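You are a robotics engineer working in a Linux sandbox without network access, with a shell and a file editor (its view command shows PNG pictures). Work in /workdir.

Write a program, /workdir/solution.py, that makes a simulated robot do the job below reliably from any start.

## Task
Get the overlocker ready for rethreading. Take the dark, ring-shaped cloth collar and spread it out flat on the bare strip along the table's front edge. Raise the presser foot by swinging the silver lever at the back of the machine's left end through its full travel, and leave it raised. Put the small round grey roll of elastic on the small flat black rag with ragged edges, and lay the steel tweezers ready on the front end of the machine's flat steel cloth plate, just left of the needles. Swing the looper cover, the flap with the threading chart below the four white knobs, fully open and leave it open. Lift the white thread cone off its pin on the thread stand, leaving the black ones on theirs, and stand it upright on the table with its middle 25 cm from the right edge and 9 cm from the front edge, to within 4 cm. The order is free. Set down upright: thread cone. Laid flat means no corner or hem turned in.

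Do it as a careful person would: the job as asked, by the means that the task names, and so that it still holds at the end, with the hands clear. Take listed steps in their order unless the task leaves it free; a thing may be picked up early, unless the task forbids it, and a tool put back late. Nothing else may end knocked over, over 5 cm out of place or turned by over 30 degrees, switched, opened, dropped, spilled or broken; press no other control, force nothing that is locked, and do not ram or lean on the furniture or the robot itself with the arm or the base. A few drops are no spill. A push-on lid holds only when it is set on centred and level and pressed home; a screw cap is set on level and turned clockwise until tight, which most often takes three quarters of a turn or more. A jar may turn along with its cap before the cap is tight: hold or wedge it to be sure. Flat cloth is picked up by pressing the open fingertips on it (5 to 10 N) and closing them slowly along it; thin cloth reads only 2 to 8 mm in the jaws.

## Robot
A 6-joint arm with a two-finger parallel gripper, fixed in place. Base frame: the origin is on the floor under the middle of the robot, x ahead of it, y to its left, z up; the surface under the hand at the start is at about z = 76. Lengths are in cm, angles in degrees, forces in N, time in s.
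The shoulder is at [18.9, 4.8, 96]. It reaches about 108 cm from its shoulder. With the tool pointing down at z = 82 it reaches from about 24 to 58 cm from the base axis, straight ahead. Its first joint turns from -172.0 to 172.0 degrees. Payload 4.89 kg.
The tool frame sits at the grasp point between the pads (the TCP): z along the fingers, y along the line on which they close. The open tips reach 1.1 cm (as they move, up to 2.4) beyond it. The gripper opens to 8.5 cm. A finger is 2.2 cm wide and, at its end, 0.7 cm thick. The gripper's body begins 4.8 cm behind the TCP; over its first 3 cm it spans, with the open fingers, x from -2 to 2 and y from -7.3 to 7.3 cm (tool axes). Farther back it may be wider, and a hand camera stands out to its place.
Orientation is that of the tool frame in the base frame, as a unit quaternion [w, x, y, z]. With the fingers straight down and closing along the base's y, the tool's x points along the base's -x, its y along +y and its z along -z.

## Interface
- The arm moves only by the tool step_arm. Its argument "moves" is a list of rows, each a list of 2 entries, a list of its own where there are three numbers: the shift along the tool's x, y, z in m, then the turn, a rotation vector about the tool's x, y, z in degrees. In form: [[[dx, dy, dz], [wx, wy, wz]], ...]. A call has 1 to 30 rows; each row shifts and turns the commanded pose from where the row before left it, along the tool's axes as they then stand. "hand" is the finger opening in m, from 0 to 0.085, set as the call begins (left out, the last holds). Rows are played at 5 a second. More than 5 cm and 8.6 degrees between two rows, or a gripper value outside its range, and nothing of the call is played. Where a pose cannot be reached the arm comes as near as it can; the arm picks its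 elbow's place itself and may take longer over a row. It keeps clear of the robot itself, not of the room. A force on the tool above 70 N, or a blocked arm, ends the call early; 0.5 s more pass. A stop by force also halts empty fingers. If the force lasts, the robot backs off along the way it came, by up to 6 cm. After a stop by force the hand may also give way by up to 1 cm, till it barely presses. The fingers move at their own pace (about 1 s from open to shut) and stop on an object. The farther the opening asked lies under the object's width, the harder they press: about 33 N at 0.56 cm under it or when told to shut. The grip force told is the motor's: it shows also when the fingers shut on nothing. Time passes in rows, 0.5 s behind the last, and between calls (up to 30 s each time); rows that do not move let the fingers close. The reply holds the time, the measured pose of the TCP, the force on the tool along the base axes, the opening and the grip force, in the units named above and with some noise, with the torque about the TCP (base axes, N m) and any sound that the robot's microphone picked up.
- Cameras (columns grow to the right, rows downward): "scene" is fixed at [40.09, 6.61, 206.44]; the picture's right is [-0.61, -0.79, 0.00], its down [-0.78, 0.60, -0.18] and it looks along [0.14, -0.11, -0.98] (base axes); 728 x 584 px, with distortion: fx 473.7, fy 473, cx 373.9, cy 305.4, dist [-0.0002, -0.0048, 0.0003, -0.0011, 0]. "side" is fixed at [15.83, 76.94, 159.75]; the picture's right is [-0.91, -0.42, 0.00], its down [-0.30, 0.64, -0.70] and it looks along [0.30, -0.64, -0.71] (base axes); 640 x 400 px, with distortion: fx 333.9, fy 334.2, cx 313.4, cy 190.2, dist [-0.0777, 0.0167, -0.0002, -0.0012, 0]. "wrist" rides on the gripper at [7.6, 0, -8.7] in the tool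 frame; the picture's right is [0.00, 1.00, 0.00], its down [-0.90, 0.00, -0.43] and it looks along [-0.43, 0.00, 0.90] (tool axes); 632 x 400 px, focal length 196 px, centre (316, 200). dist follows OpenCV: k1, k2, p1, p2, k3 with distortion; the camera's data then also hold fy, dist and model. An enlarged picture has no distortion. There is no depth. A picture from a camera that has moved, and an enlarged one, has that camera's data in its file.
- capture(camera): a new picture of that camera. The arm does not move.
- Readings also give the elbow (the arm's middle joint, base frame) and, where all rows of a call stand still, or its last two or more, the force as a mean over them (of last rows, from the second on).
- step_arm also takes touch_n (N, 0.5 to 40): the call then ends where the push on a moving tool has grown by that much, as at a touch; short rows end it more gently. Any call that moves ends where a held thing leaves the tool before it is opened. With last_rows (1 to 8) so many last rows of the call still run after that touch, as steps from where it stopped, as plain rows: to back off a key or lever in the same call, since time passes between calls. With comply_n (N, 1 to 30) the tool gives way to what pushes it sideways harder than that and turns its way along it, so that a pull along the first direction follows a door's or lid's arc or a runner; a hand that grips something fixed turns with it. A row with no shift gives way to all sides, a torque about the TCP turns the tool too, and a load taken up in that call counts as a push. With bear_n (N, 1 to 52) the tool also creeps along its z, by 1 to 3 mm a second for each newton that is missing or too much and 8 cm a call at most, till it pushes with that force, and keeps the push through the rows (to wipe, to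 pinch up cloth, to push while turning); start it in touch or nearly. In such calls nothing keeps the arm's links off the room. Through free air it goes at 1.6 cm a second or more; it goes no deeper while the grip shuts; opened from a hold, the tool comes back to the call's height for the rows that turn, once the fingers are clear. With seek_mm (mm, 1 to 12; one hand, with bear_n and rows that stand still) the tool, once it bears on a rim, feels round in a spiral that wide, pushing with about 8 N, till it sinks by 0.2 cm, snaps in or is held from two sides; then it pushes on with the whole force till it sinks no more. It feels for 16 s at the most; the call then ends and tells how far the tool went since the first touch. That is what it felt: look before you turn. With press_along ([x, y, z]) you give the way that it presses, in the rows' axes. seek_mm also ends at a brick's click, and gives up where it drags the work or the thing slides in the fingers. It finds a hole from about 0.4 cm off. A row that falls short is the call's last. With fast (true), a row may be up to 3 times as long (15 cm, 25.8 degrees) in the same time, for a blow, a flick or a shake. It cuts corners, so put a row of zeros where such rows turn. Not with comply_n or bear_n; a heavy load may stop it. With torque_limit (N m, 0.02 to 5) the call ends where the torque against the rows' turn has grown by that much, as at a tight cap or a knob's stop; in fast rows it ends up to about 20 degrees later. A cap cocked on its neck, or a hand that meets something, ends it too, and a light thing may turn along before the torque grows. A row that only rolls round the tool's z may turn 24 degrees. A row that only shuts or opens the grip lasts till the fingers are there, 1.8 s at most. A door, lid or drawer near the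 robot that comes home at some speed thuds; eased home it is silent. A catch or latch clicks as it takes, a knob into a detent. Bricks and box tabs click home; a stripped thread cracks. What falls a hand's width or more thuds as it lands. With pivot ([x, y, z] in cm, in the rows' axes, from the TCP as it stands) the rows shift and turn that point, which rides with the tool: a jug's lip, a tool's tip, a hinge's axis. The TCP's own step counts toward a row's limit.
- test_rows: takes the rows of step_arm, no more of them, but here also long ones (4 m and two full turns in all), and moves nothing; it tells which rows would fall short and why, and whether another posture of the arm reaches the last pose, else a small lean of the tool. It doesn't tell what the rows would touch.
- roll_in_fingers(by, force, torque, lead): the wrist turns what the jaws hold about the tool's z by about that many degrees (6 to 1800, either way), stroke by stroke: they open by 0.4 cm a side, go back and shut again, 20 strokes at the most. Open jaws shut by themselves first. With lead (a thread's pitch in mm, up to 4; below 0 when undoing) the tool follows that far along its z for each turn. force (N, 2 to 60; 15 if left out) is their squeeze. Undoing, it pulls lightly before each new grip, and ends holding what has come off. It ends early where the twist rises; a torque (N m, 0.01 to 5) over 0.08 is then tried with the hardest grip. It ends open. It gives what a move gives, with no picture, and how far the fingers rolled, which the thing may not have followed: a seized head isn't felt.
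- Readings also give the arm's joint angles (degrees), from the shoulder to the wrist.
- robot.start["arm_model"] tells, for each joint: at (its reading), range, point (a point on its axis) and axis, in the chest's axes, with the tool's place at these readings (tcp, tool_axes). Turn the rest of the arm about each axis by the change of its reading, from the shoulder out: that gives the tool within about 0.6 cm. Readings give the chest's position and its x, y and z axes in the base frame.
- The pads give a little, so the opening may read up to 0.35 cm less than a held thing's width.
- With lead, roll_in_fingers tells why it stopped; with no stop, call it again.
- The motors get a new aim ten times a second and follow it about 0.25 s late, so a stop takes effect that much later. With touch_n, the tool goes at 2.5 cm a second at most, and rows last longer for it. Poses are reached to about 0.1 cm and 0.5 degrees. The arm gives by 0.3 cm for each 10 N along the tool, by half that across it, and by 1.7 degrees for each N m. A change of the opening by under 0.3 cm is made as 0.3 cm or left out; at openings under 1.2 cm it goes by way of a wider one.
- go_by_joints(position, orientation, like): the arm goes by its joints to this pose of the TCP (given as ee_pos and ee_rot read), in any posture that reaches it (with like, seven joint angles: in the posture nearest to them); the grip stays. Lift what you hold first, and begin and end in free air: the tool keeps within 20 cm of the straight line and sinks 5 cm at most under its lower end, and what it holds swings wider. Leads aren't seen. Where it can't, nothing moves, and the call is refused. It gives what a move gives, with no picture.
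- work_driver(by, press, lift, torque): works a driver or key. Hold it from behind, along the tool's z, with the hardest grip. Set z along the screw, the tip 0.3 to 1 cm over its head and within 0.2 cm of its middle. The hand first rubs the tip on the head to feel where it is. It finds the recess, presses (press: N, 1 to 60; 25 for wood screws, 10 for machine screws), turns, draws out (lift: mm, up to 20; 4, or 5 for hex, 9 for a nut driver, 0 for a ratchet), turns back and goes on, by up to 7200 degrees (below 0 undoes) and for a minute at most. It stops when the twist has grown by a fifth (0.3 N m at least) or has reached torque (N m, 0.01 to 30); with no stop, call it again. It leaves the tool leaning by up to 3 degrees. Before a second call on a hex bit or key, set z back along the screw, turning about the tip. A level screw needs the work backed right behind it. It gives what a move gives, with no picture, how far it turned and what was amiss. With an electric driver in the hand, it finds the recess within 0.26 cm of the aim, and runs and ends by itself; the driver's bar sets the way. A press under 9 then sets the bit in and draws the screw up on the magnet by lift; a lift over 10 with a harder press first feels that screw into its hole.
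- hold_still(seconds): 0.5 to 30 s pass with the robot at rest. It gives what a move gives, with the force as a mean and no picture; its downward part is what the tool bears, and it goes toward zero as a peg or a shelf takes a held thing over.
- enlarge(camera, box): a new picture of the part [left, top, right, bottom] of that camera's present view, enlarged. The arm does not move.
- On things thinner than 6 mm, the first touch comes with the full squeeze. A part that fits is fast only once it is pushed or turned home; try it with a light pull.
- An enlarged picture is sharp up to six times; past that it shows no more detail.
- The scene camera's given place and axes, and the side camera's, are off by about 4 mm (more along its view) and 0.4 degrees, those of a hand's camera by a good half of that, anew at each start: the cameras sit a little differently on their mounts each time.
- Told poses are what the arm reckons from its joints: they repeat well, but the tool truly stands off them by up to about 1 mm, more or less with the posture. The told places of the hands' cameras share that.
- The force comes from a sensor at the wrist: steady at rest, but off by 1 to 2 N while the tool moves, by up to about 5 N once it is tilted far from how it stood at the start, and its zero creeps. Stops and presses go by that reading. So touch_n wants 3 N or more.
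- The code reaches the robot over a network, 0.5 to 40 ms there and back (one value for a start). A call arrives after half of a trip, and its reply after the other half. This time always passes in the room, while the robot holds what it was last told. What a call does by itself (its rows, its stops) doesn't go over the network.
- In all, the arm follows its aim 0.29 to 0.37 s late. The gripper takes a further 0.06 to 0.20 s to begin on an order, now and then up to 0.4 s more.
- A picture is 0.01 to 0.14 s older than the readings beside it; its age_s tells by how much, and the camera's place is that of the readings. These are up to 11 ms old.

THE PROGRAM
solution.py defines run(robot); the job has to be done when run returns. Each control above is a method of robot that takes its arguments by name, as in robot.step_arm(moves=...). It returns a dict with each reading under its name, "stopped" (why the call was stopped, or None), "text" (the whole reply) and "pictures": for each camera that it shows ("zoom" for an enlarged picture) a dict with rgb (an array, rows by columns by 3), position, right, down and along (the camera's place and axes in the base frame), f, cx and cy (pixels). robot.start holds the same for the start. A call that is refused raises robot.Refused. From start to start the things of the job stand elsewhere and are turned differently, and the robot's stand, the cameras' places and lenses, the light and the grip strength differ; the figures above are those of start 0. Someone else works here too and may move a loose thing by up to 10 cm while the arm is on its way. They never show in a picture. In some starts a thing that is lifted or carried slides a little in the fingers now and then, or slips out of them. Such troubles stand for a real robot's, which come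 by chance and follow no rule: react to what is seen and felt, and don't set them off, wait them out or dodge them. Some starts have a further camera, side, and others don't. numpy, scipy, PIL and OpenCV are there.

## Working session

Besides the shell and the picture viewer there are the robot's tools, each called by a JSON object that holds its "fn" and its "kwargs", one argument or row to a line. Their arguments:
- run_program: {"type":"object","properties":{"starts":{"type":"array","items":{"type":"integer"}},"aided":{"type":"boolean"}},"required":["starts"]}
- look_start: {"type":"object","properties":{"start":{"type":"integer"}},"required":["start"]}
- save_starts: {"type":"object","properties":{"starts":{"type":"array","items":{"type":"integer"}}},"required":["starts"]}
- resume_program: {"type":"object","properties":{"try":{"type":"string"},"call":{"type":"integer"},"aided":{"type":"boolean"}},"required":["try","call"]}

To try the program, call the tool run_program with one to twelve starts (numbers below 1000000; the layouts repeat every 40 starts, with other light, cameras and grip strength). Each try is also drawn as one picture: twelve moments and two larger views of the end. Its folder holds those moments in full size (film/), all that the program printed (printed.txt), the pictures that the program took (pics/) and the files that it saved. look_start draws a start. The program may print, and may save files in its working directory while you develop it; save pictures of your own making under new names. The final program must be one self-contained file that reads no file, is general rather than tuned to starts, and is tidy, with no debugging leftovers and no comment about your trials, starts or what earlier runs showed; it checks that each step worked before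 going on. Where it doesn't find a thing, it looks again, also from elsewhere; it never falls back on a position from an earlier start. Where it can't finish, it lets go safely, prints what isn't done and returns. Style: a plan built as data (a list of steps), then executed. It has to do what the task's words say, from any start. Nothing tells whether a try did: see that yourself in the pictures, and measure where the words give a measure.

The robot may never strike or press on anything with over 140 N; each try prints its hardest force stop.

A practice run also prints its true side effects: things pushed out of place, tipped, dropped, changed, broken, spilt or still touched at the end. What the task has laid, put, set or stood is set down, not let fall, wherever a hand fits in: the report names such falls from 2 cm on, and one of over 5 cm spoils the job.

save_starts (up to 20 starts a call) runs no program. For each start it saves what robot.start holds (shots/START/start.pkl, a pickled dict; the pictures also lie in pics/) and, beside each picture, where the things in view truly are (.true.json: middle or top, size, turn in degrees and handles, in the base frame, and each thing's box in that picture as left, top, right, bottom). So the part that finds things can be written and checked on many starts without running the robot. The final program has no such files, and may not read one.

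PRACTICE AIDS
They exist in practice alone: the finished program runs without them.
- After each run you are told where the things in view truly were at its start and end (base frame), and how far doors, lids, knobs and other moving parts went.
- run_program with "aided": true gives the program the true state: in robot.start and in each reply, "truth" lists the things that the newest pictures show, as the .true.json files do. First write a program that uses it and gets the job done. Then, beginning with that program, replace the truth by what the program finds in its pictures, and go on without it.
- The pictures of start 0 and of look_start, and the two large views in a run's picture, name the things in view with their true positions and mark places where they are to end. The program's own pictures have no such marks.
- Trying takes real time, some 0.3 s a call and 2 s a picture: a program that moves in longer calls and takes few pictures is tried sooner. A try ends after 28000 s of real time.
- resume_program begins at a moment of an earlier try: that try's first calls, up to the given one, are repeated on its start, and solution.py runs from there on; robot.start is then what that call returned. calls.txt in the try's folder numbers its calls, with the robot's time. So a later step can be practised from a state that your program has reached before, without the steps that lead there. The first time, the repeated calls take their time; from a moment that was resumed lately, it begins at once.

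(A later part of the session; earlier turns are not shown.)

{"fn": "run_program", "kwargs": {
  "starts": [4,1,10,17,24]
}}

```text
start 4: the program ran to its end; ended at 569 s after 332 calls; force stops 1, the hardest at 70 N; side effects: cone tipped; cone was dropped, not set down; part-used thread cone was let fall 13 cm into its place; picture: runs/044_start4/film.png
truly, at the start (base frame, cm): collar middle [31.9, 57.6, 80.2], its own corners [[29.0, 58.3, 76.1], [32.9, 52.1, 77.1], [37.8, 56.8, 82.6], [32.8, 64.5, 76.3]], 67% lying open; sewing table front top [17.3, 32.9, 76.0], turned -45.0 degrees; foot lifter lever middle [48.2, 69.1, 95.0], turned to -0.0 degrees (shut 0.0, open 40.0); elastic roll middle [47.3, 29.6, 76.6], turned -126.0 degrees; rag middle [61.9, 23.3, 76.2], its own corners [[54.3, 28.0, 76.1], [63.1, 15.2, 76.2], [71.3, 22.0, 76.1], [59.8, 31.4, 76.1]], 100% lying open; tweezers middle [39.1, 22.3, 76.4], turned 28.0 degrees; cloth plate top [37.5, 55.9, 82.5], turned -45.0 degrees; looper cover middle [49.5, 44.8, 84.5], turned to -0.0 degrees (shut 0.0, open 80.0); part-used thread cone middle [81.7, 28.9, 98.4], turned 15.0 degrees; machine thread middle [63.6, 41.4, 106.5]; lamp head middle [40.6, 51.6, 108.6], turned to 0.0 degrees (shut -50.0, open 50.0); needle magnet middle [61.4, 38.1, 98.8], turned -25.0 degrees; lower looper tension knob middle [53.2, 39.8, 93.7], turned to 0.0 degrees (shut -120.0, open 120.0); cone thread middle [75.8, 31.1, 108.8]; lamp neck middle [55.0, 50.6, 105.2], turned to 0.0 degrees (shut -25.0, open 70.0); machine thread middle [62.0, 48.3, 107.5]
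truly, at the end (base frame, cm): collar middle [31.9, 57.6, 80.2], its own corners [[29.0, 58.3, 76.1], [32.9, 52.1, 77.1], [37.8, 56.8, 82.6], [32.8, 64.5, 76.3]], 67% lying open; sewing table front top [17.3, 32.9, 76.0], turned -45.0 degrees; foot lifter lever middle [48.2, 69.1, 95.0], turned to -0.0 degrees (shut 0.0, open 40.0); elastic roll middle [47.3, 29.6, 76.6], turned -126.0 degrees; rag middle [61.9, 23.3, 76.2], its own corners [[54.3, 28.0, 76.1], [63.1, 15.2, 76.2], [71.3, 22.0, 76.1], [59.8, 31.4, 76.1]], 100% lying open; tweezers middle [39.1, 22.3, 76.4], turned 28.0 degrees; cloth plate top [37.5, 55.9, 82.5], turned -45.0 degrees; looper cover middle [49.5, 44.8, 84.5], turned to -0.0 degrees (shut 0.0, open 80.0); part-used thread cone middle [75.2, 23.1, 77.9], turned -9.0 degrees; needle magnet middle [61.4, 38.1, 98.8], turned -25.0 degrees; lower looper tension knob middle [53.2, 39.8, 93.7], turned to 0.0 degrees (shut -120.0, open 120.0); plus key middle [60.4, 35.8, 84.0], slid to -0.0 (shut 0.0, open 0.2); tweezers arm middle [39.2, 21.7, 76.4], turned to -0.0 degrees (shut 0.0, open 4.0); auto key middle [60.4, 35.8, 81.5], slid to -0.0 (shut 0.0, open 0.2); upper looper tension knob middle [51.0, 42.1, 93.7], turned to 0.0 degrees (shut -120.0, open 120.0); machine thread middle [63.6, 41.4, 106.5]
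truly, parts that move: foot lifter lever turns from 0 (shut) to 40 (open) degrees: -0 at the start, -0 to -0 on the way, -0 at the end; looper cover turns from 0 (shut) to 80 (open) degrees: -0 at the start, -0 to -0 on the way, -0 at the end; lamp head turns from -50 (shut) to 50 (open) degrees: 0 at the start, 0 to 0 on the way, 0 at the end; lower looper tension knob turns from -120 (shut) to 120 (open) degrees: 0 at the start, 0 to 0 on the way, 0 at the end; lamp neck turns from -25 (shut) to 70 (open) degrees: 0 at the start, 0 to 0 on the way, 0 at the end; upper looper tension knob turns from -120 (shut) to 120 (open) degrees: 0 at the start, 0 to 0 on the way, 0 at the end; needle bar slides from 0 (shut) to 20 (open) mm: 0 at the start, 0 to 0 on the way, 0 at the end; left needle tension knob turns from -120 (shut) to 120 (open) degrees: 0 at the start, 0 to 0 on the way, 0 at the end
DROP [ -1.71 -37.56  18.92]
stand the white cone on the table: Trouble('test drop')
stand the white cone on the table: Trouble('the white cone was not found')
stand the white cone on the table: Knock('stopped in row 19: the force on the tool passed its limit at 70 N (the readings are from after the stop); the commanded pose is now the measured one')
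stand the white cone on the table: Trouble('the white cone was not found')
stand the white cone on the table: Trouble('the fingers came down on something beside the cone')
stand the white cone on the table: Trouble('the white cone was not found')
stand the white cone on the table: Trouble('the white cone was not found')
first False 568.9

start 1: the program ran to its end; ended at 243 s after 146 calls; force stops 0; side effects: none; picture: runs/044_start1/film.png
truly, at the start (base frame, cm): collar middle [63.3, -1.9, 80.2], its own corners [[61.8, 0.7, 76.1], [60.1, -6.4, 77.1], [66.8, -6.6, 82.6], [68.8, 2.5, 76.3]], 67% lying open; sewing table front top [35.5, -9.0, 76.0], turned -90.0 degrees; foot lifter lever middle [83.0, -5.2, 95.0], turned to -0.0 degrees (shut 0.0, open 40.0); elastic roll middle [53.8, -27.6, 76.6], turned -90.0 degrees; rag middle [60.3, -47.3, 76.2], its own corners [[58.2, -38.6, 76.1], [55.4, -53.9, 76.2], [66.0, -54.8, 76.1], [64.4, -40.1, 76.1]], 100% lying open; tweezers middle [46.3, -26.4, 76.4], turned -56.0 degrees; cloth plate top [66.0, -7.0, 82.5], turned -90.0 degrees; looper cover middle [66.7, -23.3, 84.5], turned to -0.0 degrees (shut 0.0, open 80.0); part-used thread cone middle [78.2, -57.4, 98.4], turned -30.0 degrees; needle magnet middle [70.4, -36.5, 98.8], turned -70.0 degrees; machine thread middle [74.2, -35.7, 106.5]; lower looper tension knob middle [65.8, -29.5, 93.7], turned to 0.0 degrees (shut -120.0, open 120.0); upper looper tension knob middle [65.8, -26.3, 93.7], turned to 0.0 degrees (shut -120.0, open 120.0); lamp head middle [65.2, -12.2, 108.6], turned to 0.0 degrees (shut -50.0, open 50.0); right needle tension knob middle [65.8, -23.1, 93.7], turned to 0.0 degrees (shut -120.0, open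 120.0)
truly, at the end (base frame, cm): collar middle [63.3, -1.9, 80.2], its own corners [[61.8, 0.7, 76.1], [60.1, -6.4, 77.1], [66.8, -6.6, 82.6], [68.8, 2.5, 76.3]], 67% lying open; sewing table front top [35.5, -9.0, 76.0], turned -90.0 degrees; foot lifter lever middle [83.0, -5.2, 95.0], turned to -0.0 degrees (shut 0.0, open 40.0); elastic roll middle [53.8, -27.6, 76.6], turned -90.0 degrees; rag middle [60.3, -47.3, 76.2], its own corners [[58.2, -38.6, 76.1], [55.4, -53.9, 76.2], [66.0, -54.8, 76.1], [64.4, -40.1, 76.1]], 100% lying open; tweezers middle [46.3, -26.4, 76.4], turned -56.0 degrees; cloth plate top [66.0, -7.0, 82.5], turned -90.0 degrees; looper cover middle [66.7, -23.3, 84.5], turned to -0.0 degrees (shut 0.0, open 80.0); part-used thread cone middle [30.7, -44.3, 82.4], turned 39.0 degrees; tweezers arm middle [45.7, -26.5, 76.4], turned to -0.0 degrees (shut 0.0, open 4.0)
truly, parts that move: foot lifter lever turns from 0 (shut) to 40 (open) degrees: -0 at the start, -0 to -0 on the way, -0 at the end; looper cover turns from 0 (shut) to 80 (open) degrees: -0 at the start, -0 to -0 on the way, -0 at the end; lower looper tension knob turns from -120 (shut) to 120 (open) degrees: 0 at the start, 0 to 0 on the way, 0 at the end; upper looper tension knob turns from -120 (shut) to 120 (open) degrees: 0 at the start, 0 to 0 on the way, 0 at the end; lamp head turns from -50 (shut) to 50 (open) degrees: 0 at the start, 0 to 0 on the way, 0 at the end; right needle tension knob turns from -120 (shut) to 120 (open) degrees: 0 at the start, 0 to 0 on the way, 0 at the end; needle bar slides from 0 (shut) to 20 (open) mm: 0 at the start, 0 to 0 on the way, 0 at the end; tweezers arm turns from 0 (shut) to 4 (open) degrees: -0 at the start, -0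 to -0 on the way, -0 at the end
DROP [  0.32 -35.73  23.23]
stand the white cone on the table: Trouble('test drop')
stand the white cone on the table: Trouble('the white cone was not found')
stand the white cone on the table: Trouble('the cone met nothing to stand on')
first True 243.1

start 10: the program ran to its end; ended at 274 s after 163 calls; force stops 0; side effects: cone was dropped, not set down; part-used thread cone was let fall 7 cm into its place; picture: runs/044_start10/film.png
truly, at the start (base frame, cm): collar middle [63.3, 8.1, 80.2], its own corners [[61.8, 10.7, 76.1], [60.1, 3.6, 77.1], [66.8, 3.4, 82.6], [68.8, 12.4, 76.3]], 67% lying open; sewing table front top [35.5, 1.0, 76.0], turned -90.0 degrees; foot lifter lever middle [83.0, 4.8, 95.0], turned to -0.0 degrees (shut 0.0, open 40.0); elastic roll middle [46.5, -11.4, 76.6], turned -48.0 degrees; rag middle [60.2, -37.3, 76.2], its own corners [[58.2, -28.6, 76.1], [55.3, -43.9, 76.2], [65.9, -44.8, 76.1], [64.4, -30.1, 76.1]], 100% lying open; tweezers middle [57.2, -17.4, 76.4], turned -82.0 degrees; cloth plate top [66.0, 3.0, 82.5], turned -90.0 degrees; looper cover middle [66.7, -13.4, 84.5], turned to -0.0 degrees (shut 0.0, open 80.0); part-used thread cone middle [78.2, -47.4, 98.4], turned -30.0 degrees; lamp head middle [65.2, -2.2, 108.6], turned to 0.0 degrees (shut -50.0, open 50.0); foot pressure screw middle [75.8, -1.0, 100.6], turned to 0.0 degrees (shut -180.0, open 180.0); left needle tension knob middle [65.8, -9.9, 93.7], turned to 0.0 degrees (shut -120.0, open 120.0)
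truly, at the end (base frame, cm): collar middle [63.3, 8.1, 80.2], its own corners [[61.8, 10.7, 76.1], [60.1, 3.6, 77.1], [66.8, 3.4, 82.6], [68.8, 12.4, 76.3]], 67% lying open; sewing table front top [35.5, 1.0, 76.0], turned -90.0 degrees; foot lifter lever middle [83.0, 4.8, 95.0], turned to -0.0 degrees (shut 0.0, open 40.0); elastic roll middle [46.5, -11.4, 76.6], turned -48.0 degrees; rag middle [60.2, -37.3, 76.2], its own corners [[58.2, -28.6, 76.1], [55.3, -43.9, 76.2], [65.9, -44.8, 76.1], [64.4, -30.1, 76.1]], 100% lying open; tweezers middle [57.2, -17.4, 76.4], turned -82.0 degrees; cloth plate top [66.0, 3.0, 82.5], turned -90.0 degrees; looper cover middle [66.7, -13.4, 84.5], turned to -0.0 degrees (shut 0.0, open 80.0); part-used thread cone middle [74.0, -37.7, 95.0], turned 72.0 degrees; lower looper tension knob middle [65.8, -19.5, 93.7], turned to 0.0 degrees (shut -120.0, open 120.0); needle magnet middle [70.4, -26.5, 98.8], turned -70.0 degrees; machine thread middle [70.8, -28.5, 106.5]; upper looper tension knob middle [65.8, -16.3, 93.7], turned to 0.0 degrees (shut -120.0, open 120.0); plus key middle [68.0, -27.4, 84.0], slid to -0.0 (shut 0.0, open 0.2); right needle tension knob middle [65.8, -13.1, 93.7], turned to 0.0 degrees (shut -120.0, open 120.0); minus key middle [68.0, -23.0, 84.0], slid to -0.0 (shut 0.0, open 0.2)
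truly, parts that move: foot lifter lever turns from 0 (shut) to 40 (open) degrees: -0 at the start, -0 to -0 on the way, -0 at the end; looper cover turns from 0 (shut) to 80 (open) degrees: -0 at the start, -0 to -0 on the way, -0 at the end; lamp head turns from -50 (shut) to 50 (open) degrees: 0 at the start, 0 to 0 on the way, 0 at the end; foot pressure screw turns from -180 (shut) to 180 (open) degrees: 0 at the start, 0 to 0 on the way, 0 at the end; left needle tension knob turns from -120 (shut) to 120 (open) degrees: 0 at the start, 0 to 0 on the way, 0 at the end; needle bar slides from 0 (shut) to 20 (open) mm: 0 at the start, 0 to 0 on the way, 0 at the end; presser foot slides from 0 (shut) to 8 (open) mm: -0 at the start, -0 to -0 on the way, -0 at the end; right needle tension knob turns from -120 (shut) to 120 (open) degrees: 0 at the start, 0 to 0 on the way, 0 at the end
DROP [  0.38 -35.43  23.37]
stand the white cone on the table: Trouble('test drop')
stand the white cone on the table: Trouble('a pose was out of reach')
stand the white cone on the table: Trouble('the fingers closed to 3.04 cm, which is not the thing')
stand the white cone on the table: Trouble('the fingers closed to 2.95 cm, which is not the thing')
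stand the white cone on the table: Trouble('the fingers closed to 2.95 cm, which is not the thing')
stand the white cone on the table: Trouble('the fingers closed to 3.00 cm, which is not the thing')
stand the white cone on the table: Trouble('the fingers closed to 3.00 cm, which is not the thing')
first False 274.0

start 17: the program ran to its end; ended at 330 s after 190 calls; force stops 2, the hardest at 70 N; side effects: cone tipped; cone was dropped, not set down; part-used thread cone was let fall 15 cm into its place; picture: runs/044_start17/film.png
truly, at the start (base frame, cm): collar middle [63.3, -11.9, 80.2], its own corners [[61.8, -9.3, 76.1], [60.1, -16.4, 77.1], [66.8, -16.6, 82.6], [68.8, -7.6, 76.3]], 67% lying open; sewing table front top [35.5, -19.0, 76.0], turned -90.0 degrees; foot lifter lever middle [83.0, -15.2, 95.0], turned to -0.0 degrees (shut 0.0, open 40.0); elastic roll middle [46.2, -33.4, 76.6], turned 140.0 degrees; rag middle [60.2, -57.3, 76.2], its own corners [[58.2, -48.6, 76.1], [55.3, -63.9, 76.2], [65.9, -64.8, 76.1], [64.4, -50.1, 76.1]], 100% lying open; tweezers middle [57.2, -37.4, 76.4], turned -82.0 degrees; cloth plate top [66.0, -17.0, 82.5], turned -90.0 degrees; looper cover middle [66.7, -33.4, 84.5], turned to -0.0 degrees (shut 0.0, open 80.0); part-used thread cone middle [78.2, -67.4, 98.4], turned -30.0 degrees; lamp head middle [65.2, -22.2, 108.6], turned to 0.0 degrees (shut -50.0, open 50.0); foot pressure screw middle [75.8, -21.0, 100.6], turned to 0.0 degrees (shut -180.0, open 180.0); lamp neck middle [74.7, -33.2, 105.2], turned to 0.0 degrees (shut -25.0, open 70.0); left needle tension knob middle [65.8, -29.9, 93.7], turned to 0.0 degrees (shut -120.0, open 120.0); oil plug middle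 [77.4, -30.5, 99.6], turned -90.0 degrees; right needle tension knob middle [65.8, -33.1, 93.7], turned to 0.0 degrees (shut -120.0, open 120.0); machine thread middle [80.1, -35.2, 107.5]
truly, at the end (base frame, cm): collar middle [63.3, -11.9, 80.2], its own corners [[61.8, -9.3, 76.1], [60.1, -16.4, 77.1], [66.8, -16.6, 82.6], [68.8, -7.6, 76.3]], 67% lying open; sewing table front top [35.5, -19.0, 76.0], turned -90.0 degrees; foot lifter lever middle [83.0, -15.2, 95.0], turned to -0.0 degrees (shut 0.0, open 40.0); elastic roll middle [46.2, -33.4, 76.6], turned 140.0 degrees; rag middle [60.2, -57.3, 76.2], its own corners [[58.2, -48.6, 76.1], [55.3, -63.9, 76.2], [65.9, -64.8, 76.1], [64.4, -50.1, 76.1]], 100% lying open; tweezers middle [57.2, -37.4, 76.4], turned -82.0 degrees; cloth plate top [66.0, -17.0, 82.5], turned -90.0 degrees; looper cover middle [66.7, -33.4, 84.5], turned to -0.0 degrees (shut 0.0, open 80.0); part-used thread cone middle [69.1, -66.3, 77.9], turned -48.0 degrees; handwheel middle [75.0, -51.6, 87.0], turned to 0.0 degrees (shut 0.0, open 360.0); needle magnet middle [70.4, -46.5, 98.8], turned -70.0 degrees; plus key middle [68.0, -47.4, 84.0], slid to -0.0 (shut 0.0, open 0.2); auto key middle [68.0, -47.4, 81.5], slid to -0.0 (shut 0.0, open 0.2); machine thread middle [70.7, -48.5, 106.5]; lamp button middle [76.7, -45.3, 100.9], slid to -0.0 (shut 0.0, open 0.2); overlocker power switch middle [85.5, -48.4, 90.3], turned to 14.0 degrees (shut -14.0, open 14.0)
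truly, parts that move: foot lifter lever turns from 0 (shut) to 40 (open) degrees: -0 at the start, -0 to -0 on the way, -0 at the end; looper cover turns from 0 (shut) to 80 (open) degrees: -0 at the start, -0 to -0 on the way, -0 at the end; lamp head turns from -50 (shut) to 50 (open) degrees: 0 at the start, 0 to 0 on the way, 0 at the end; foot pressure screw turns from -180 (shut) to 180 (open) degrees: 0 at the start, 0 to 0 on the way, 0 at the end; lamp neck turns from -25 (shut) to 70 (open) degrees: 0 at the start, 0 to 0 on the way, 0 at the end; left needle tension knob turns from -120 (shut) to 120 (open) degrees: 0 at the start, 0 to 0 on the way, 0 at the end; right needle tension knob turns from -120 (shut) to 120 (open) degrees: 0 at the start, 0 to 0 on the way, 0 at the end; upper looper tension knob turns from -120 (shut) to 120 (open) degrees: 0 at the start, 0 to 0 on the way, 0 at the end
stand the white cone on the table: Trouble('the cone slid in the fingers, so it was put back on its pin')
stand the white cone on the table: Trouble('the cone slid in the fingers, so it was put back on its pin')
DROP [ -1.8  -37.4   19.45]
stand the white cone on the table: Trouble('test drop')
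stand the white cone on the table: Trouble('the cone lies out of reach')
stand the white cone on the table: Knock('stopped in row 18: the force on the tool passed its limit at 70 N (the readings are from after the stop); the commanded pose is now the measured one')
backing off: Trouble('a pose was out of reach')
stand the white cone on the table: Trouble('a pose was out of reach')
stand the white cone on the table: Knock('stopped in row 18: the force on the tool passed its limit at 70 N (the readings are from after the stop); the commanded pose is now the measured one')
backing off: Trouble('a pose was out of reach')
first False 330.1

start 24: the program ran to its end; ended at 552 s after 278 calls; force stops 0; side effects: cone was dropped, not set down; part-used thread cone was let fall 11 cm into its place; picture: runs/044_start24/film.png
truly, at the start (base frame, cm): collar middle [63.3, 18.1, 80.2], its own corners [[61.8, 20.7, 76.1], [60.1, 13.6, 77.1], [66.8, 13.4, 82.6], [68.8, 22.4, 76.3]], 67% lying open; sewing table front top [35.5, 11.0, 76.0], turned -90.0 degrees; foot lifter lever middle [83.0, 14.8, 95.0], turned to -0.0 degrees (shut 0.0, open 40.0); elastic roll middle [47.0, -8.9, 76.6], turned -3.0 degrees; rag middle [60.3, -27.3, 76.2], its own corners [[58.2, -18.6, 76.1], [55.3, -33.9, 76.2], [65.9, -34.8, 76.1], [64.4, -20.1, 76.1]], 100% lying open; tweezers middle [57.2, -7.4, 76.4], turned -82.0 degrees; cloth plate top [66.0, 13.0, 82.5], turned -90.0 degrees; looper cover middle [66.7, -3.4, 84.5], turned to -0.0 degrees (shut 0.0, open 80.0); part-used thread cone middle [78.2, -37.4, 98.4], turned -30.0 degrees; machine thread middle [70.8, -18.5, 106.5]; machine thread middle [74.2, -15.7, 106.5]; machine thread middle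 [78.0, -9.7, 107.5]; lamp neck middle [74.7, -3.2, 105.2], turned to 0.0 degrees (shut -25.0, open 70.0); needle magnet middle [70.4, -16.5, 98.8], turned -70.0 degrees; lamp head middle [65.2, 7.8, 108.6], turned to 0.0 degrees (shut -50.0, open 50.0); lamp button middle [76.7, -15.3, 100.9], slid to -0.0 (shut 0.0, open 0.2)
truly, at the end (base frame, cm): collar middle [63.3, 18.1, 80.2], its own corners [[61.8, 20.7, 76.1], [60.1, 13.6, 77.1], [66.8, 13.4, 82.6], [68.8, 22.4, 76.3]], 67% lying open; sewing table front top [35.5, 11.0, 76.0], turned -90.0 degrees; foot lifter lever middle [83.0, 14.8, 95.0], turned to -0.0 degrees (shut 0.0, open 40.0); elastic roll middle [47.0, -8.9, 76.6], turned -3.0 degrees; rag middle [60.3, -27.3, 76.2], its own corners [[58.2, -18.6, 76.1], [55.3, -33.9, 76.2], [65.9, -34.8, 76.1], [64.4, -20.1, 76.1]], 100% lying open; tweezers middle [57.2, -7.4, 76.4], turned -82.0 degrees; cloth plate top [66.0, 13.0, 82.5], turned -90.0 degrees; looper cover middle [66.7, -3.4, 84.5], turned to -0.0 degrees (shut 0.0, open 80.0); part-used thread cone middle [62.5, -42.1, 82.4], turned -79.0 degrees; needle magnet middle [70.4, -16.5, 98.8], turned -70.0 degrees; machine thread middle [70.8, -18.5, 106.5]; lower looper tension knob middle [65.8, -9.5, 93.7], turned to 0.0 degrees (shut -120.0, open 120.0); plus key middle [68.0, -17.4, 84.0], slid to -0.0 (shut 0.0, open 0.2); auto key middle [68.0, -17.4, 81.5], slid to -0.0 (shut 0.0, open 0.2); upper looper tension knob middle [65.8, -6.3, 93.7], turned to 0.0 degrees (shut -120.0, open 120.0); machine thread middle [74.2, -15.7, 106.5]
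truly, parts that move: foot lifter lever turns from 0 (shut) to 40 (open) degrees: -0 at the start, -0 to -0 on the way, -0 at the end; looper cover turns from 0 (shut) to 80 (open) degrees: -0 at the start, -0 to -0 on the way, -0 at the end; lamp neck turns from -25 (shut) to 70 (open) degrees: 0 at the start, 0 to 0 on the way, 0 at the end; lamp head turns from -50 (shut) to 50 (open) degrees: 0 at the start, 0 to 0 on the way, 0 at the end; lamp button slides from 0 (shut) to 2 (open) mm: -0 at the start, -0 to -0 on the way, -0 at the end; lower looper tension knob turns from -120 (shut) to 120 (open) degrees: 0 at the start, 0 to 0 on the way, 0 at the end; upper looper tension knob turns from -120 (shut) to 120 (open) degrees: 0 at the start, 0 to 0 on the way, 0 at the end; right needle tension knob turns from -120 (shut) to 120 (open) degrees: 0 at the start, 0 to 0 on the way, 0 at the end
DROP [ -1.75 -37.36  19.9 ]
stand the white cone on the table: Trouble('test drop')
stand the white cone on the table: Trouble('a pose was out of reach')
stand the white cone on the table: Trouble('a pose was out of reach')
stand the white cone on the table: Trouble('a pose was out of reach')
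stand the white cone on the table: Trouble('a pose was out of reach')
stand the white cone on the table: Trouble('a pose was out of reach')
stand the white cone on the table: Trouble('a pose was out of reach')
first False 552.3
```

```bash
cd /workdir; wc -l dev/src/*; cat dev/src/10_head.py dev/src/30_hand.py
```

```text
  169 dev/src/10_head.py
  385 dev/src/20_view.py
  194 dev/src/30_hand.py
  666 dev/src/40_job.py
 1414 total
"""Gets an overlocker ready for rethreading.

Lengths are in cm and angles in degrees. The work frame stands on the table top under the middle of the
machine's row of knobs: x points into the table, y to the left and z up.
"""
from collections import Counter, namedtuple

import cv2
import numpy as np
from scipy import ndimage, optimize
from scipy.spatial.transform import Rotation

TABLE_HEIGHT, TABLE_WIDTH = 76.0, 122.0
UP = np.array([0.0, 0.0, 1.0])

# The gripper and its camera, in the tool frame.
CAMERA_PLACE = np.array([7.6, 0.0, -8.7])
CAMERA_AXES = np.array([[0.0, 1.0, 0.0], [-0.9015, 0.0, -0.4327], [-0.4327, 0.0, 0.9015]])
FULL_OPENING, WRIST_LENGTH = 8.5, 24.0
CRUISE_HEIGHT = 20.0

# The arm's first axis in the base frame, and how far from it the downward hand works.
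ARM_AXIS, NEAREST, FARTHEST = np.array([6.0, 0.0, 0.0]), 29.0, 80.0

# The build of the machine, in the work frame.
KNOB_HEIGHT, KNOB_PITCH = 17.65, 3.2
PLATE_HEIGHT, PLATE_FRONT, PLATE_MIDDLE = 6.5, -2.2, np.array([2.3, 18.0, 6.5])
LEVER_PIVOT, LEVER_TRAVEL = np.array([19.4, 15.7, 19.0]), 40.0
COVER_HINGE, COVER_TRAVEL = np.array([2.7, -2.1, 1.7]), 80.0

# The sizes of the loose things.
ROLL_RADIUS, ROLL_HEIGHT = 2.0, 1.2
TWEEZERS_LENGTH, TWEEZERS_HEIGHT = 13.7, 0.8
CONE_RADIUS, CONE_HEIGHT, CONE_GRIP, PIN_HEIGHT = 2.05, 12.8, 8.0, 14.7

# The flat collar: its area without and with the hole, and its outlines. The first point of the hem is its one sharp
# corner; x points to the narrow end of the ring and y to its bowed side.
COLLAR_AREA, COLLAR_SPREAD = 137.0, 173.0
COLLAR_HEM = np.array([[-10.0, -4.1], [-2.7, -4.8], [3.0, -5.8], [5.0, -5.2], [6.4, -3.2], [6.8, 1.7], [6.0, 5.2],
                       [4.5, 6.7], [1.5, 7.3], [-1.5, 6.6], [-7.9, 3.7], [-9.7, 0.0]])
COLLAR_HOLE = np.array([[-4.4, -1.6], [2.3, -2.8], [3.5, -2.0], [4.1, 0.8], [3.5, 2.3], [1.3, 2.7], [-3.3, 1.5],
                        [-4.4, 0.0]])

# Places on the table, from its front right corner.
CONE_GOAL, COLLAR_GOAL, STRIP_DEPTH = np.array([9.0, 25.0, 0.0]), np.array([13.5, 93.0, 0.0]), 27.0


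class Trouble(Exception):
    """An attempt at a step went wrong."""


class Knock(Trouble):
    """The arm ran into something."""


# ---------------------------------------------------------------------------------------------- geometry

def vec(*values):
    return np.array(values, float)


def unit(v):
    return np.asarray(v, float) / np.linalg.norm(v)


def heading(azimuth):
    """The level unit vector (or vectors) of an azimuth."""
    a = np.radians(azimuth)
    return np.stack([np.cos(a), np.sin(a), np.zeros_like(a)], -1)


def azimuth_of(v):
    return float(np.degrees(np.arctan2(v[1], v[0])))


def turn_about(axis, angle):
    return Rotation.from_rotvec(unit(axis) * np.radians(angle)).as_matrix()


def tool_axes(z, x):
    z = unit(z)
    x = unit(x - z * (x @ z))
    return np.c_[x, np.cross(z, x), z]


def lean(azimuth, tilt):
    """The fingers tilted from straight down toward an azimuth, closing level, with the camera behind them."""
    ahead, t = heading(azimuth), np.radians(tilt)
    return tool_axes(ahead * np.sin(t) - UP * np.cos(t), -ahead * np.cos(t) - UP * np.sin(t))


def upright(closing):
    """The fingers straight down, closing along a level direction, with the least turn of the wrist."""
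    return lean((azimuth_of(closing) + 180) % 180 - 90, 0)


def tip_reach(opening):
    """How far the fingertips stand beyond the grasp point."""
    return float(np.interp(opening, [0, 2, 3.5, 5, 7, 8.5], [2.4, 2.38, 2.3, 2.1, 1.65, 1.1]))


def room_for_hand(points):
    """How far the upright hand, low over points of the table, could still go toward the machine."""
    return np.interp(points[..., 1], [-24, -18, -12, 4, 8], [3, -0.5, -5.3, -5.3, -9]) - points[..., 0]


def is_open_table(points):
    """Whether points lie in front of the machine or beside it."""
    return room_for_hand(points) > -7


def grid(centre, half_x, half_y, step, z):
    """Points of a level rectangle, indexed by x and then by y."""
    x, y = np.meshgrid(np.arange(-half_x, half_x + step / 2, step), np.arange(-half_y, half_y + step / 2, step),
                       indexing="ij")
    return np.dstack([x + centre[0], y + centre[1], np.full(x.shape, float(z))])


def disc(diameter):
    return cv2.getStructuringElement(cv2.MORPH_ELLIPSE, (int(diameter) | 1,) * 2)


def smoothed(loop, width):
    return ndimage.gaussian_filter1d(loop, width, axis=0, mode="wrap")


def resampled(loop, step):
    """A closed line through some points, as points an even step apart."""
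    loop = np.vstack([loop, loop[:1]])
    run = np.append(0, np.cumsum(np.linalg.norm(np.diff(loop, axis=0), axis=1)))
    return np.column_stack([np.interp(np.arange(0, run[-1], step), run, values) for values in loop.T])


def outward_normals(loop, width):
    tangents = np.roll(smoothed(loop, width), -1, 0) - np.roll(smoothed(loop, width), 1, 0)
    normals = np.cross(tangents, UP) / (np.linalg.norm(tangents, axis=1, keepdims=True) + 1e-9)
    return normals * np.sign(np.sum(normals * (loop - loop.mean(0))))


def peak(score):
    return np.unravel_index(np.nanargmax(score), score.shape)


def polish(score, start, steps):
    """The arguments near a start for which a score is highest, and that score."""
    simplex = np.asarray(start, float) + np.vstack([np.zeros(len(steps)), np.diag(steps)])
    best = optimize.minimize(lambda v: -score(v), simplex[0], method="Nelder-Mead",
                             options=dict(initial_simplex=simplex, xatol=0.01, fatol=1e-4))
    return best.x, -best.fun


class Frame:
    """A level frame, given in the robot's base frame."""

    def __init__(self, origin, azimuth=0.0):
        self.origin, self.azimuth, self.axes = np.asarray(origin, float), azimuth, turn_about(UP, azimuth)

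    def from_base(self, point):
        return (np.asarray(point, float) - self.origin) @ self.axes

    def to_base(self, point):
        return self.axes @ point + self.origin

    def child(self, origin, azimuth):
        return Frame(self.to_base(origin), self.azimuth + azimuth)


DOWN = lean(0, 0)


# ---------------------------------------------------------------------------------------------- the hand

class Hand:
    """Moves the gripper through poses (place, axes) of a frame and takes pictures with its camera."""
    STILL = [[0, 0, 0], [0, 0, 0]]

    def __init__(self, robot):
        self.robot, self.reading = robot, robot.start
        self.frame = Frame(TABLE_HEIGHT * UP)
        self.camera_offset = np.zeros(3)
        self.loaded = False
        self.way_out = []

    @property
    def place(self):
        return self.frame.from_base(self.reading["ee_pos"])

    @property
    def axes(self):
        w, x, y, z = self.reading["ee_rot"]
        return self.frame.axes.T @ Rotation.from_quat([x, y, z, w]).as_matrix()

    @property
    def opening(self):
        return self.reading["opening"]

    def reach_to(self, point):
        """The level distance of a point from the arm's first axis."""
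        return np.linalg.norm((point - self.frame.from_base(ARM_AXIS))[..., :2], axis=-1)

    def outward(self, point):
        """The level direction from the arm's first axis to a point."""
        return unit((point - self.frame.from_base(ARM_AXIS)) * [1, 1, 0])

    def clear_of_body(self, point):
        """A point, moved outward as far as the downward hand must stay from the robot.

        To the left and high up that is farther, as the elbow then leans back toward the robot's body.
        """
        left = np.interp(azimuth_of(self.frame.to_base(point) - ARM_AXIS), [35, 50], [0, 1])
        nearest = NEAREST + left * np.interp(point[2], [7, 12, 20, 28], [0, 3.5, 8, 11.5])
        return point + max(0, nearest - self.reach_to(point)) * self.outward(point)

    def round_body(self, way):
        """A way whose long legs are bent outward where they would pass too near to the robot."""
        bent = []
        for (place, axes), (goal, goal_axes) in zip([(self.place, self.axes), *way], way):
            spin = Rotation.from_matrix(axes.T @ goal_axes).as_rotvec()
            for share in np.linspace(0, 1, int(np.linalg.norm(goal - place) / 4.5) + 1)[1:-1]:
                point = place + share * (goal - place)
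                if np.linalg.norm(self.clear_of_body(point) - point) > 0.7:
                    bent.append((self.clear_of_body(point), axes @ Rotation.from_rotvec(share * spin).as_matrix()))
            bent.append((goal, goal_axes))
        return bent

    def rows(self, way, step, turn=8.4):
        place, axes, rows = self.place, self.axes, []
        for goal, goal_axes in way:
            spin = Rotation.from_matrix(axes.T @ goal_axes).as_rotvec()
            count = int(np.ceil(max(np.linalg.norm(goal - place) / step, np.degrees(np.linalg.norm(spin)) / turn)))
            for _ in range(count):
                rows.append([(axes.T @ (goal - place) / count / 100).tolist(), np.degrees(spin / count).tolist()])
                axes = axes @ Rotation.from_rotvec(spin / count).as_matrix()
            place = goal
        return rows or [self.STILL]

    def can_reach(self, *way):
        return "would fall short" not in self.robot.test_rows(moves=self.rows(way, 15, 25)[:30])["text"]

    def play(self, rows, opening=None, **options):
        """Plays rows; returns whether they ended at a touch."""
        if opening is not None:
            options["hand"] = opening / 100
        for first in range(0, len(rows), 30):
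            self.reading = self.robot.step_arm(moves=rows[first:first + 30], **options)
            reason = self.reading["stopped"]
            if reason and "touch_n" in options and "as was asked" in reason:
                return True
            if reason:
                self.loaded &= "left the tool" not in reason
                raise (Knock if "passed its limit" in reason or "blocked" in reason else Trouble)(reason)
        return False

    def move(self, *way, step=4.9, opening=None):
        """Goes through free air."""
        self.play(self.rows(self.round_body(way), step), opening)
        if np.linalg.norm(self.place - way[-1][0]) > 1.5:
            raise Trouble("a pose was out of reach")

    def feel(self, *way, force=4.0, step=0.5):
        """Goes slowly until the push has grown by a force; returns whether it did."""
        return self.play(self.rows(way, step), touch_n=force)

    def shift(self, *offsets, step=2.0):
        self.move(*[(self.place + offset, self.axes) for offset in offsets], step=step)

    def lower(self, depth, force=4.0, step=0.3):
        return self.feel((self.place - depth * UP, self.axes), force=force, step=step)

    def bearing(self, press):
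        """The options of a call that bears straight down with a force."""
        return {"bear_n": press, "press_along": (-UP @ self.axes).tolist()} if press else {}

    def wait(self, rows=2, opening=None, press=None):
        """Stands still, for the fingers to move; with press, bearing down with that force."""
        self.play([self.STILL] * rows, opening, **self.bearing(press))

    def grip(self, thinnest, thickest, opening=0.0, press=None):
        self.wait(4, opening, press)
        if not thinnest < self.opening < thickest:
            raise Trouble(f"the fingers closed to {self.opening:.2f} cm, which is not the thing")
        self.loaded = True

    def release(self, opening, press=None):
        self.loaded = False
        self.wait(3, opening, press)

    def drag(self, start, shift, axes):
        """Rests the shut fingertips lightly on a point and draws them over the table."""
        at = start - tip_reach(0) * axes[:, 2]
        self.move((at + 1.8 * UP - 6 * axes[:, 2], axes), (at + 1.8 * UP, axes), opening=0)
        if not self.lower(2.8):
            raise Trouble("there was nothing under the fingers to drag")
        self.play(self.rows([(self.place + shift, axes)], 1.2), **self.bearing(3))
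        self.shift(4 * UP)

    def travel(self, *way, opening=None):
        """Goes to the first pose over the top of everything that is on the front of the table, then on."""
        if np.linalg.norm((way[0][0] - self.place)[:2]) > 12:
            ends = [(self.place, self.axes), way[0]]
            way = [(self.clear_of_body(np.maximum(p, [-np.inf, -np.inf, CRUISE_HEIGHT])), a) for p, a in ends] + [*way]
        self.move(*way, opening=opening)

    def carry_low(self, goal):
        """Carries a thing just over the table, keeping in front of the machine."""
        line = np.linspace(self.place, goal, 8)[1:]
        line[:-1, 0] -= np.maximum(0, 3 - room_for_hand(line[:-1]))
        self.move(*[(point, self.axes) for point in line])

    def enter(self, *way, opening=None):
        """Goes in close to the machine by a way that withdraw takes back."""
        self.way_out = list(way[::-1])
        self.travel(*way, opening=opening)

    def withdraw(self):
        way, self.way_out = self.way_out, []
        if way:
            self.move(*way)

    def let_go(self):
        """Sets down whatever is still held, opens a little and backs off to free air."""
        self.wait()
        if self.loaded and self.opening > 0.1:
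            self.lower(self.place[2] - 1.5, step=1.0)
        self.release(min(FULL_OPENING, self.opening + 2.5))
        for out in (0, 4, 8):
            raised = self.place + 2 * UP + out * self.outward(self.place)
            way = [(raised, self.axes), (raised - 7 * self.axes[:, 2], self.axes)]
            if self.can_reach(*way):
                self.feel(*way, force=15, step=1.0)
                break
        self.withdraw()

    def zoom(self, target, half, lowest=0.07):
        """An enlarged wrist picture of what lies within half (1.6 times that sideways) of a target."""
        x, y, depth = CAMERA_AXES @ ((target - self.place) @ self.axes - CAMERA_PLACE)
        u, v, size = 316 + 196 * x / depth, 200 + 196 * y / depth, 196 * half / depth
        box = np.clip([u - 1.58 * size, v - size, u + 1.58 * size, v + size], 0, [632, 400, 632, 400])
        picture = self.robot.enlarge(camera="wrist", box=[int(b) for b in box])["pictures"]["zoom"]
        return View(picture, self.frame, self.camera_offset, lowest)

    @staticmethod
    def viewpoint(target, distance, azimuth, elevation):
        """The pose from which the camera sees a target clear of the fingers."""
        axes = lean(azimuth, 80 - elevation)
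        sight = heading(azimuth) * np.cos(np.radians(elevation)) - UP * np.sin(np.radians(elevation))
        return target - distance * sight - axes @ CAMERA_PLACE, axes

    def look(self, target, half, distance, azimuth=0, elevation=80):
        self.travel(self.viewpoint(target, distance, azimuth, elevation))
        return self.zoom(target, half)

    def look_down(self, target, half):
        """Looks at a part of the table from above, keeping off the machine and within reach."""
        place, axes = self.viewpoint(target, 2.7 * half, 0, 80)
        place[0] = min(place[0], -11 if place[1] > -18 else -5)
        place = self.clear_of_body(place)
        while self.reach_to(place) > FARTHEST:
            place[1] += np.sign(self.frame.from_base(ARM_AXIS)[1] - place[1])
        eye = place + axes @ CAMERA_PLACE
        axes = lean(0, max(0, np.degrees(np.arctan2(target[0] - eye[0], eye[2])) - 10))
        self.travel((eye - axes @ CAMERA_PLACE, axes))
        return self.zoom(target, half)
```

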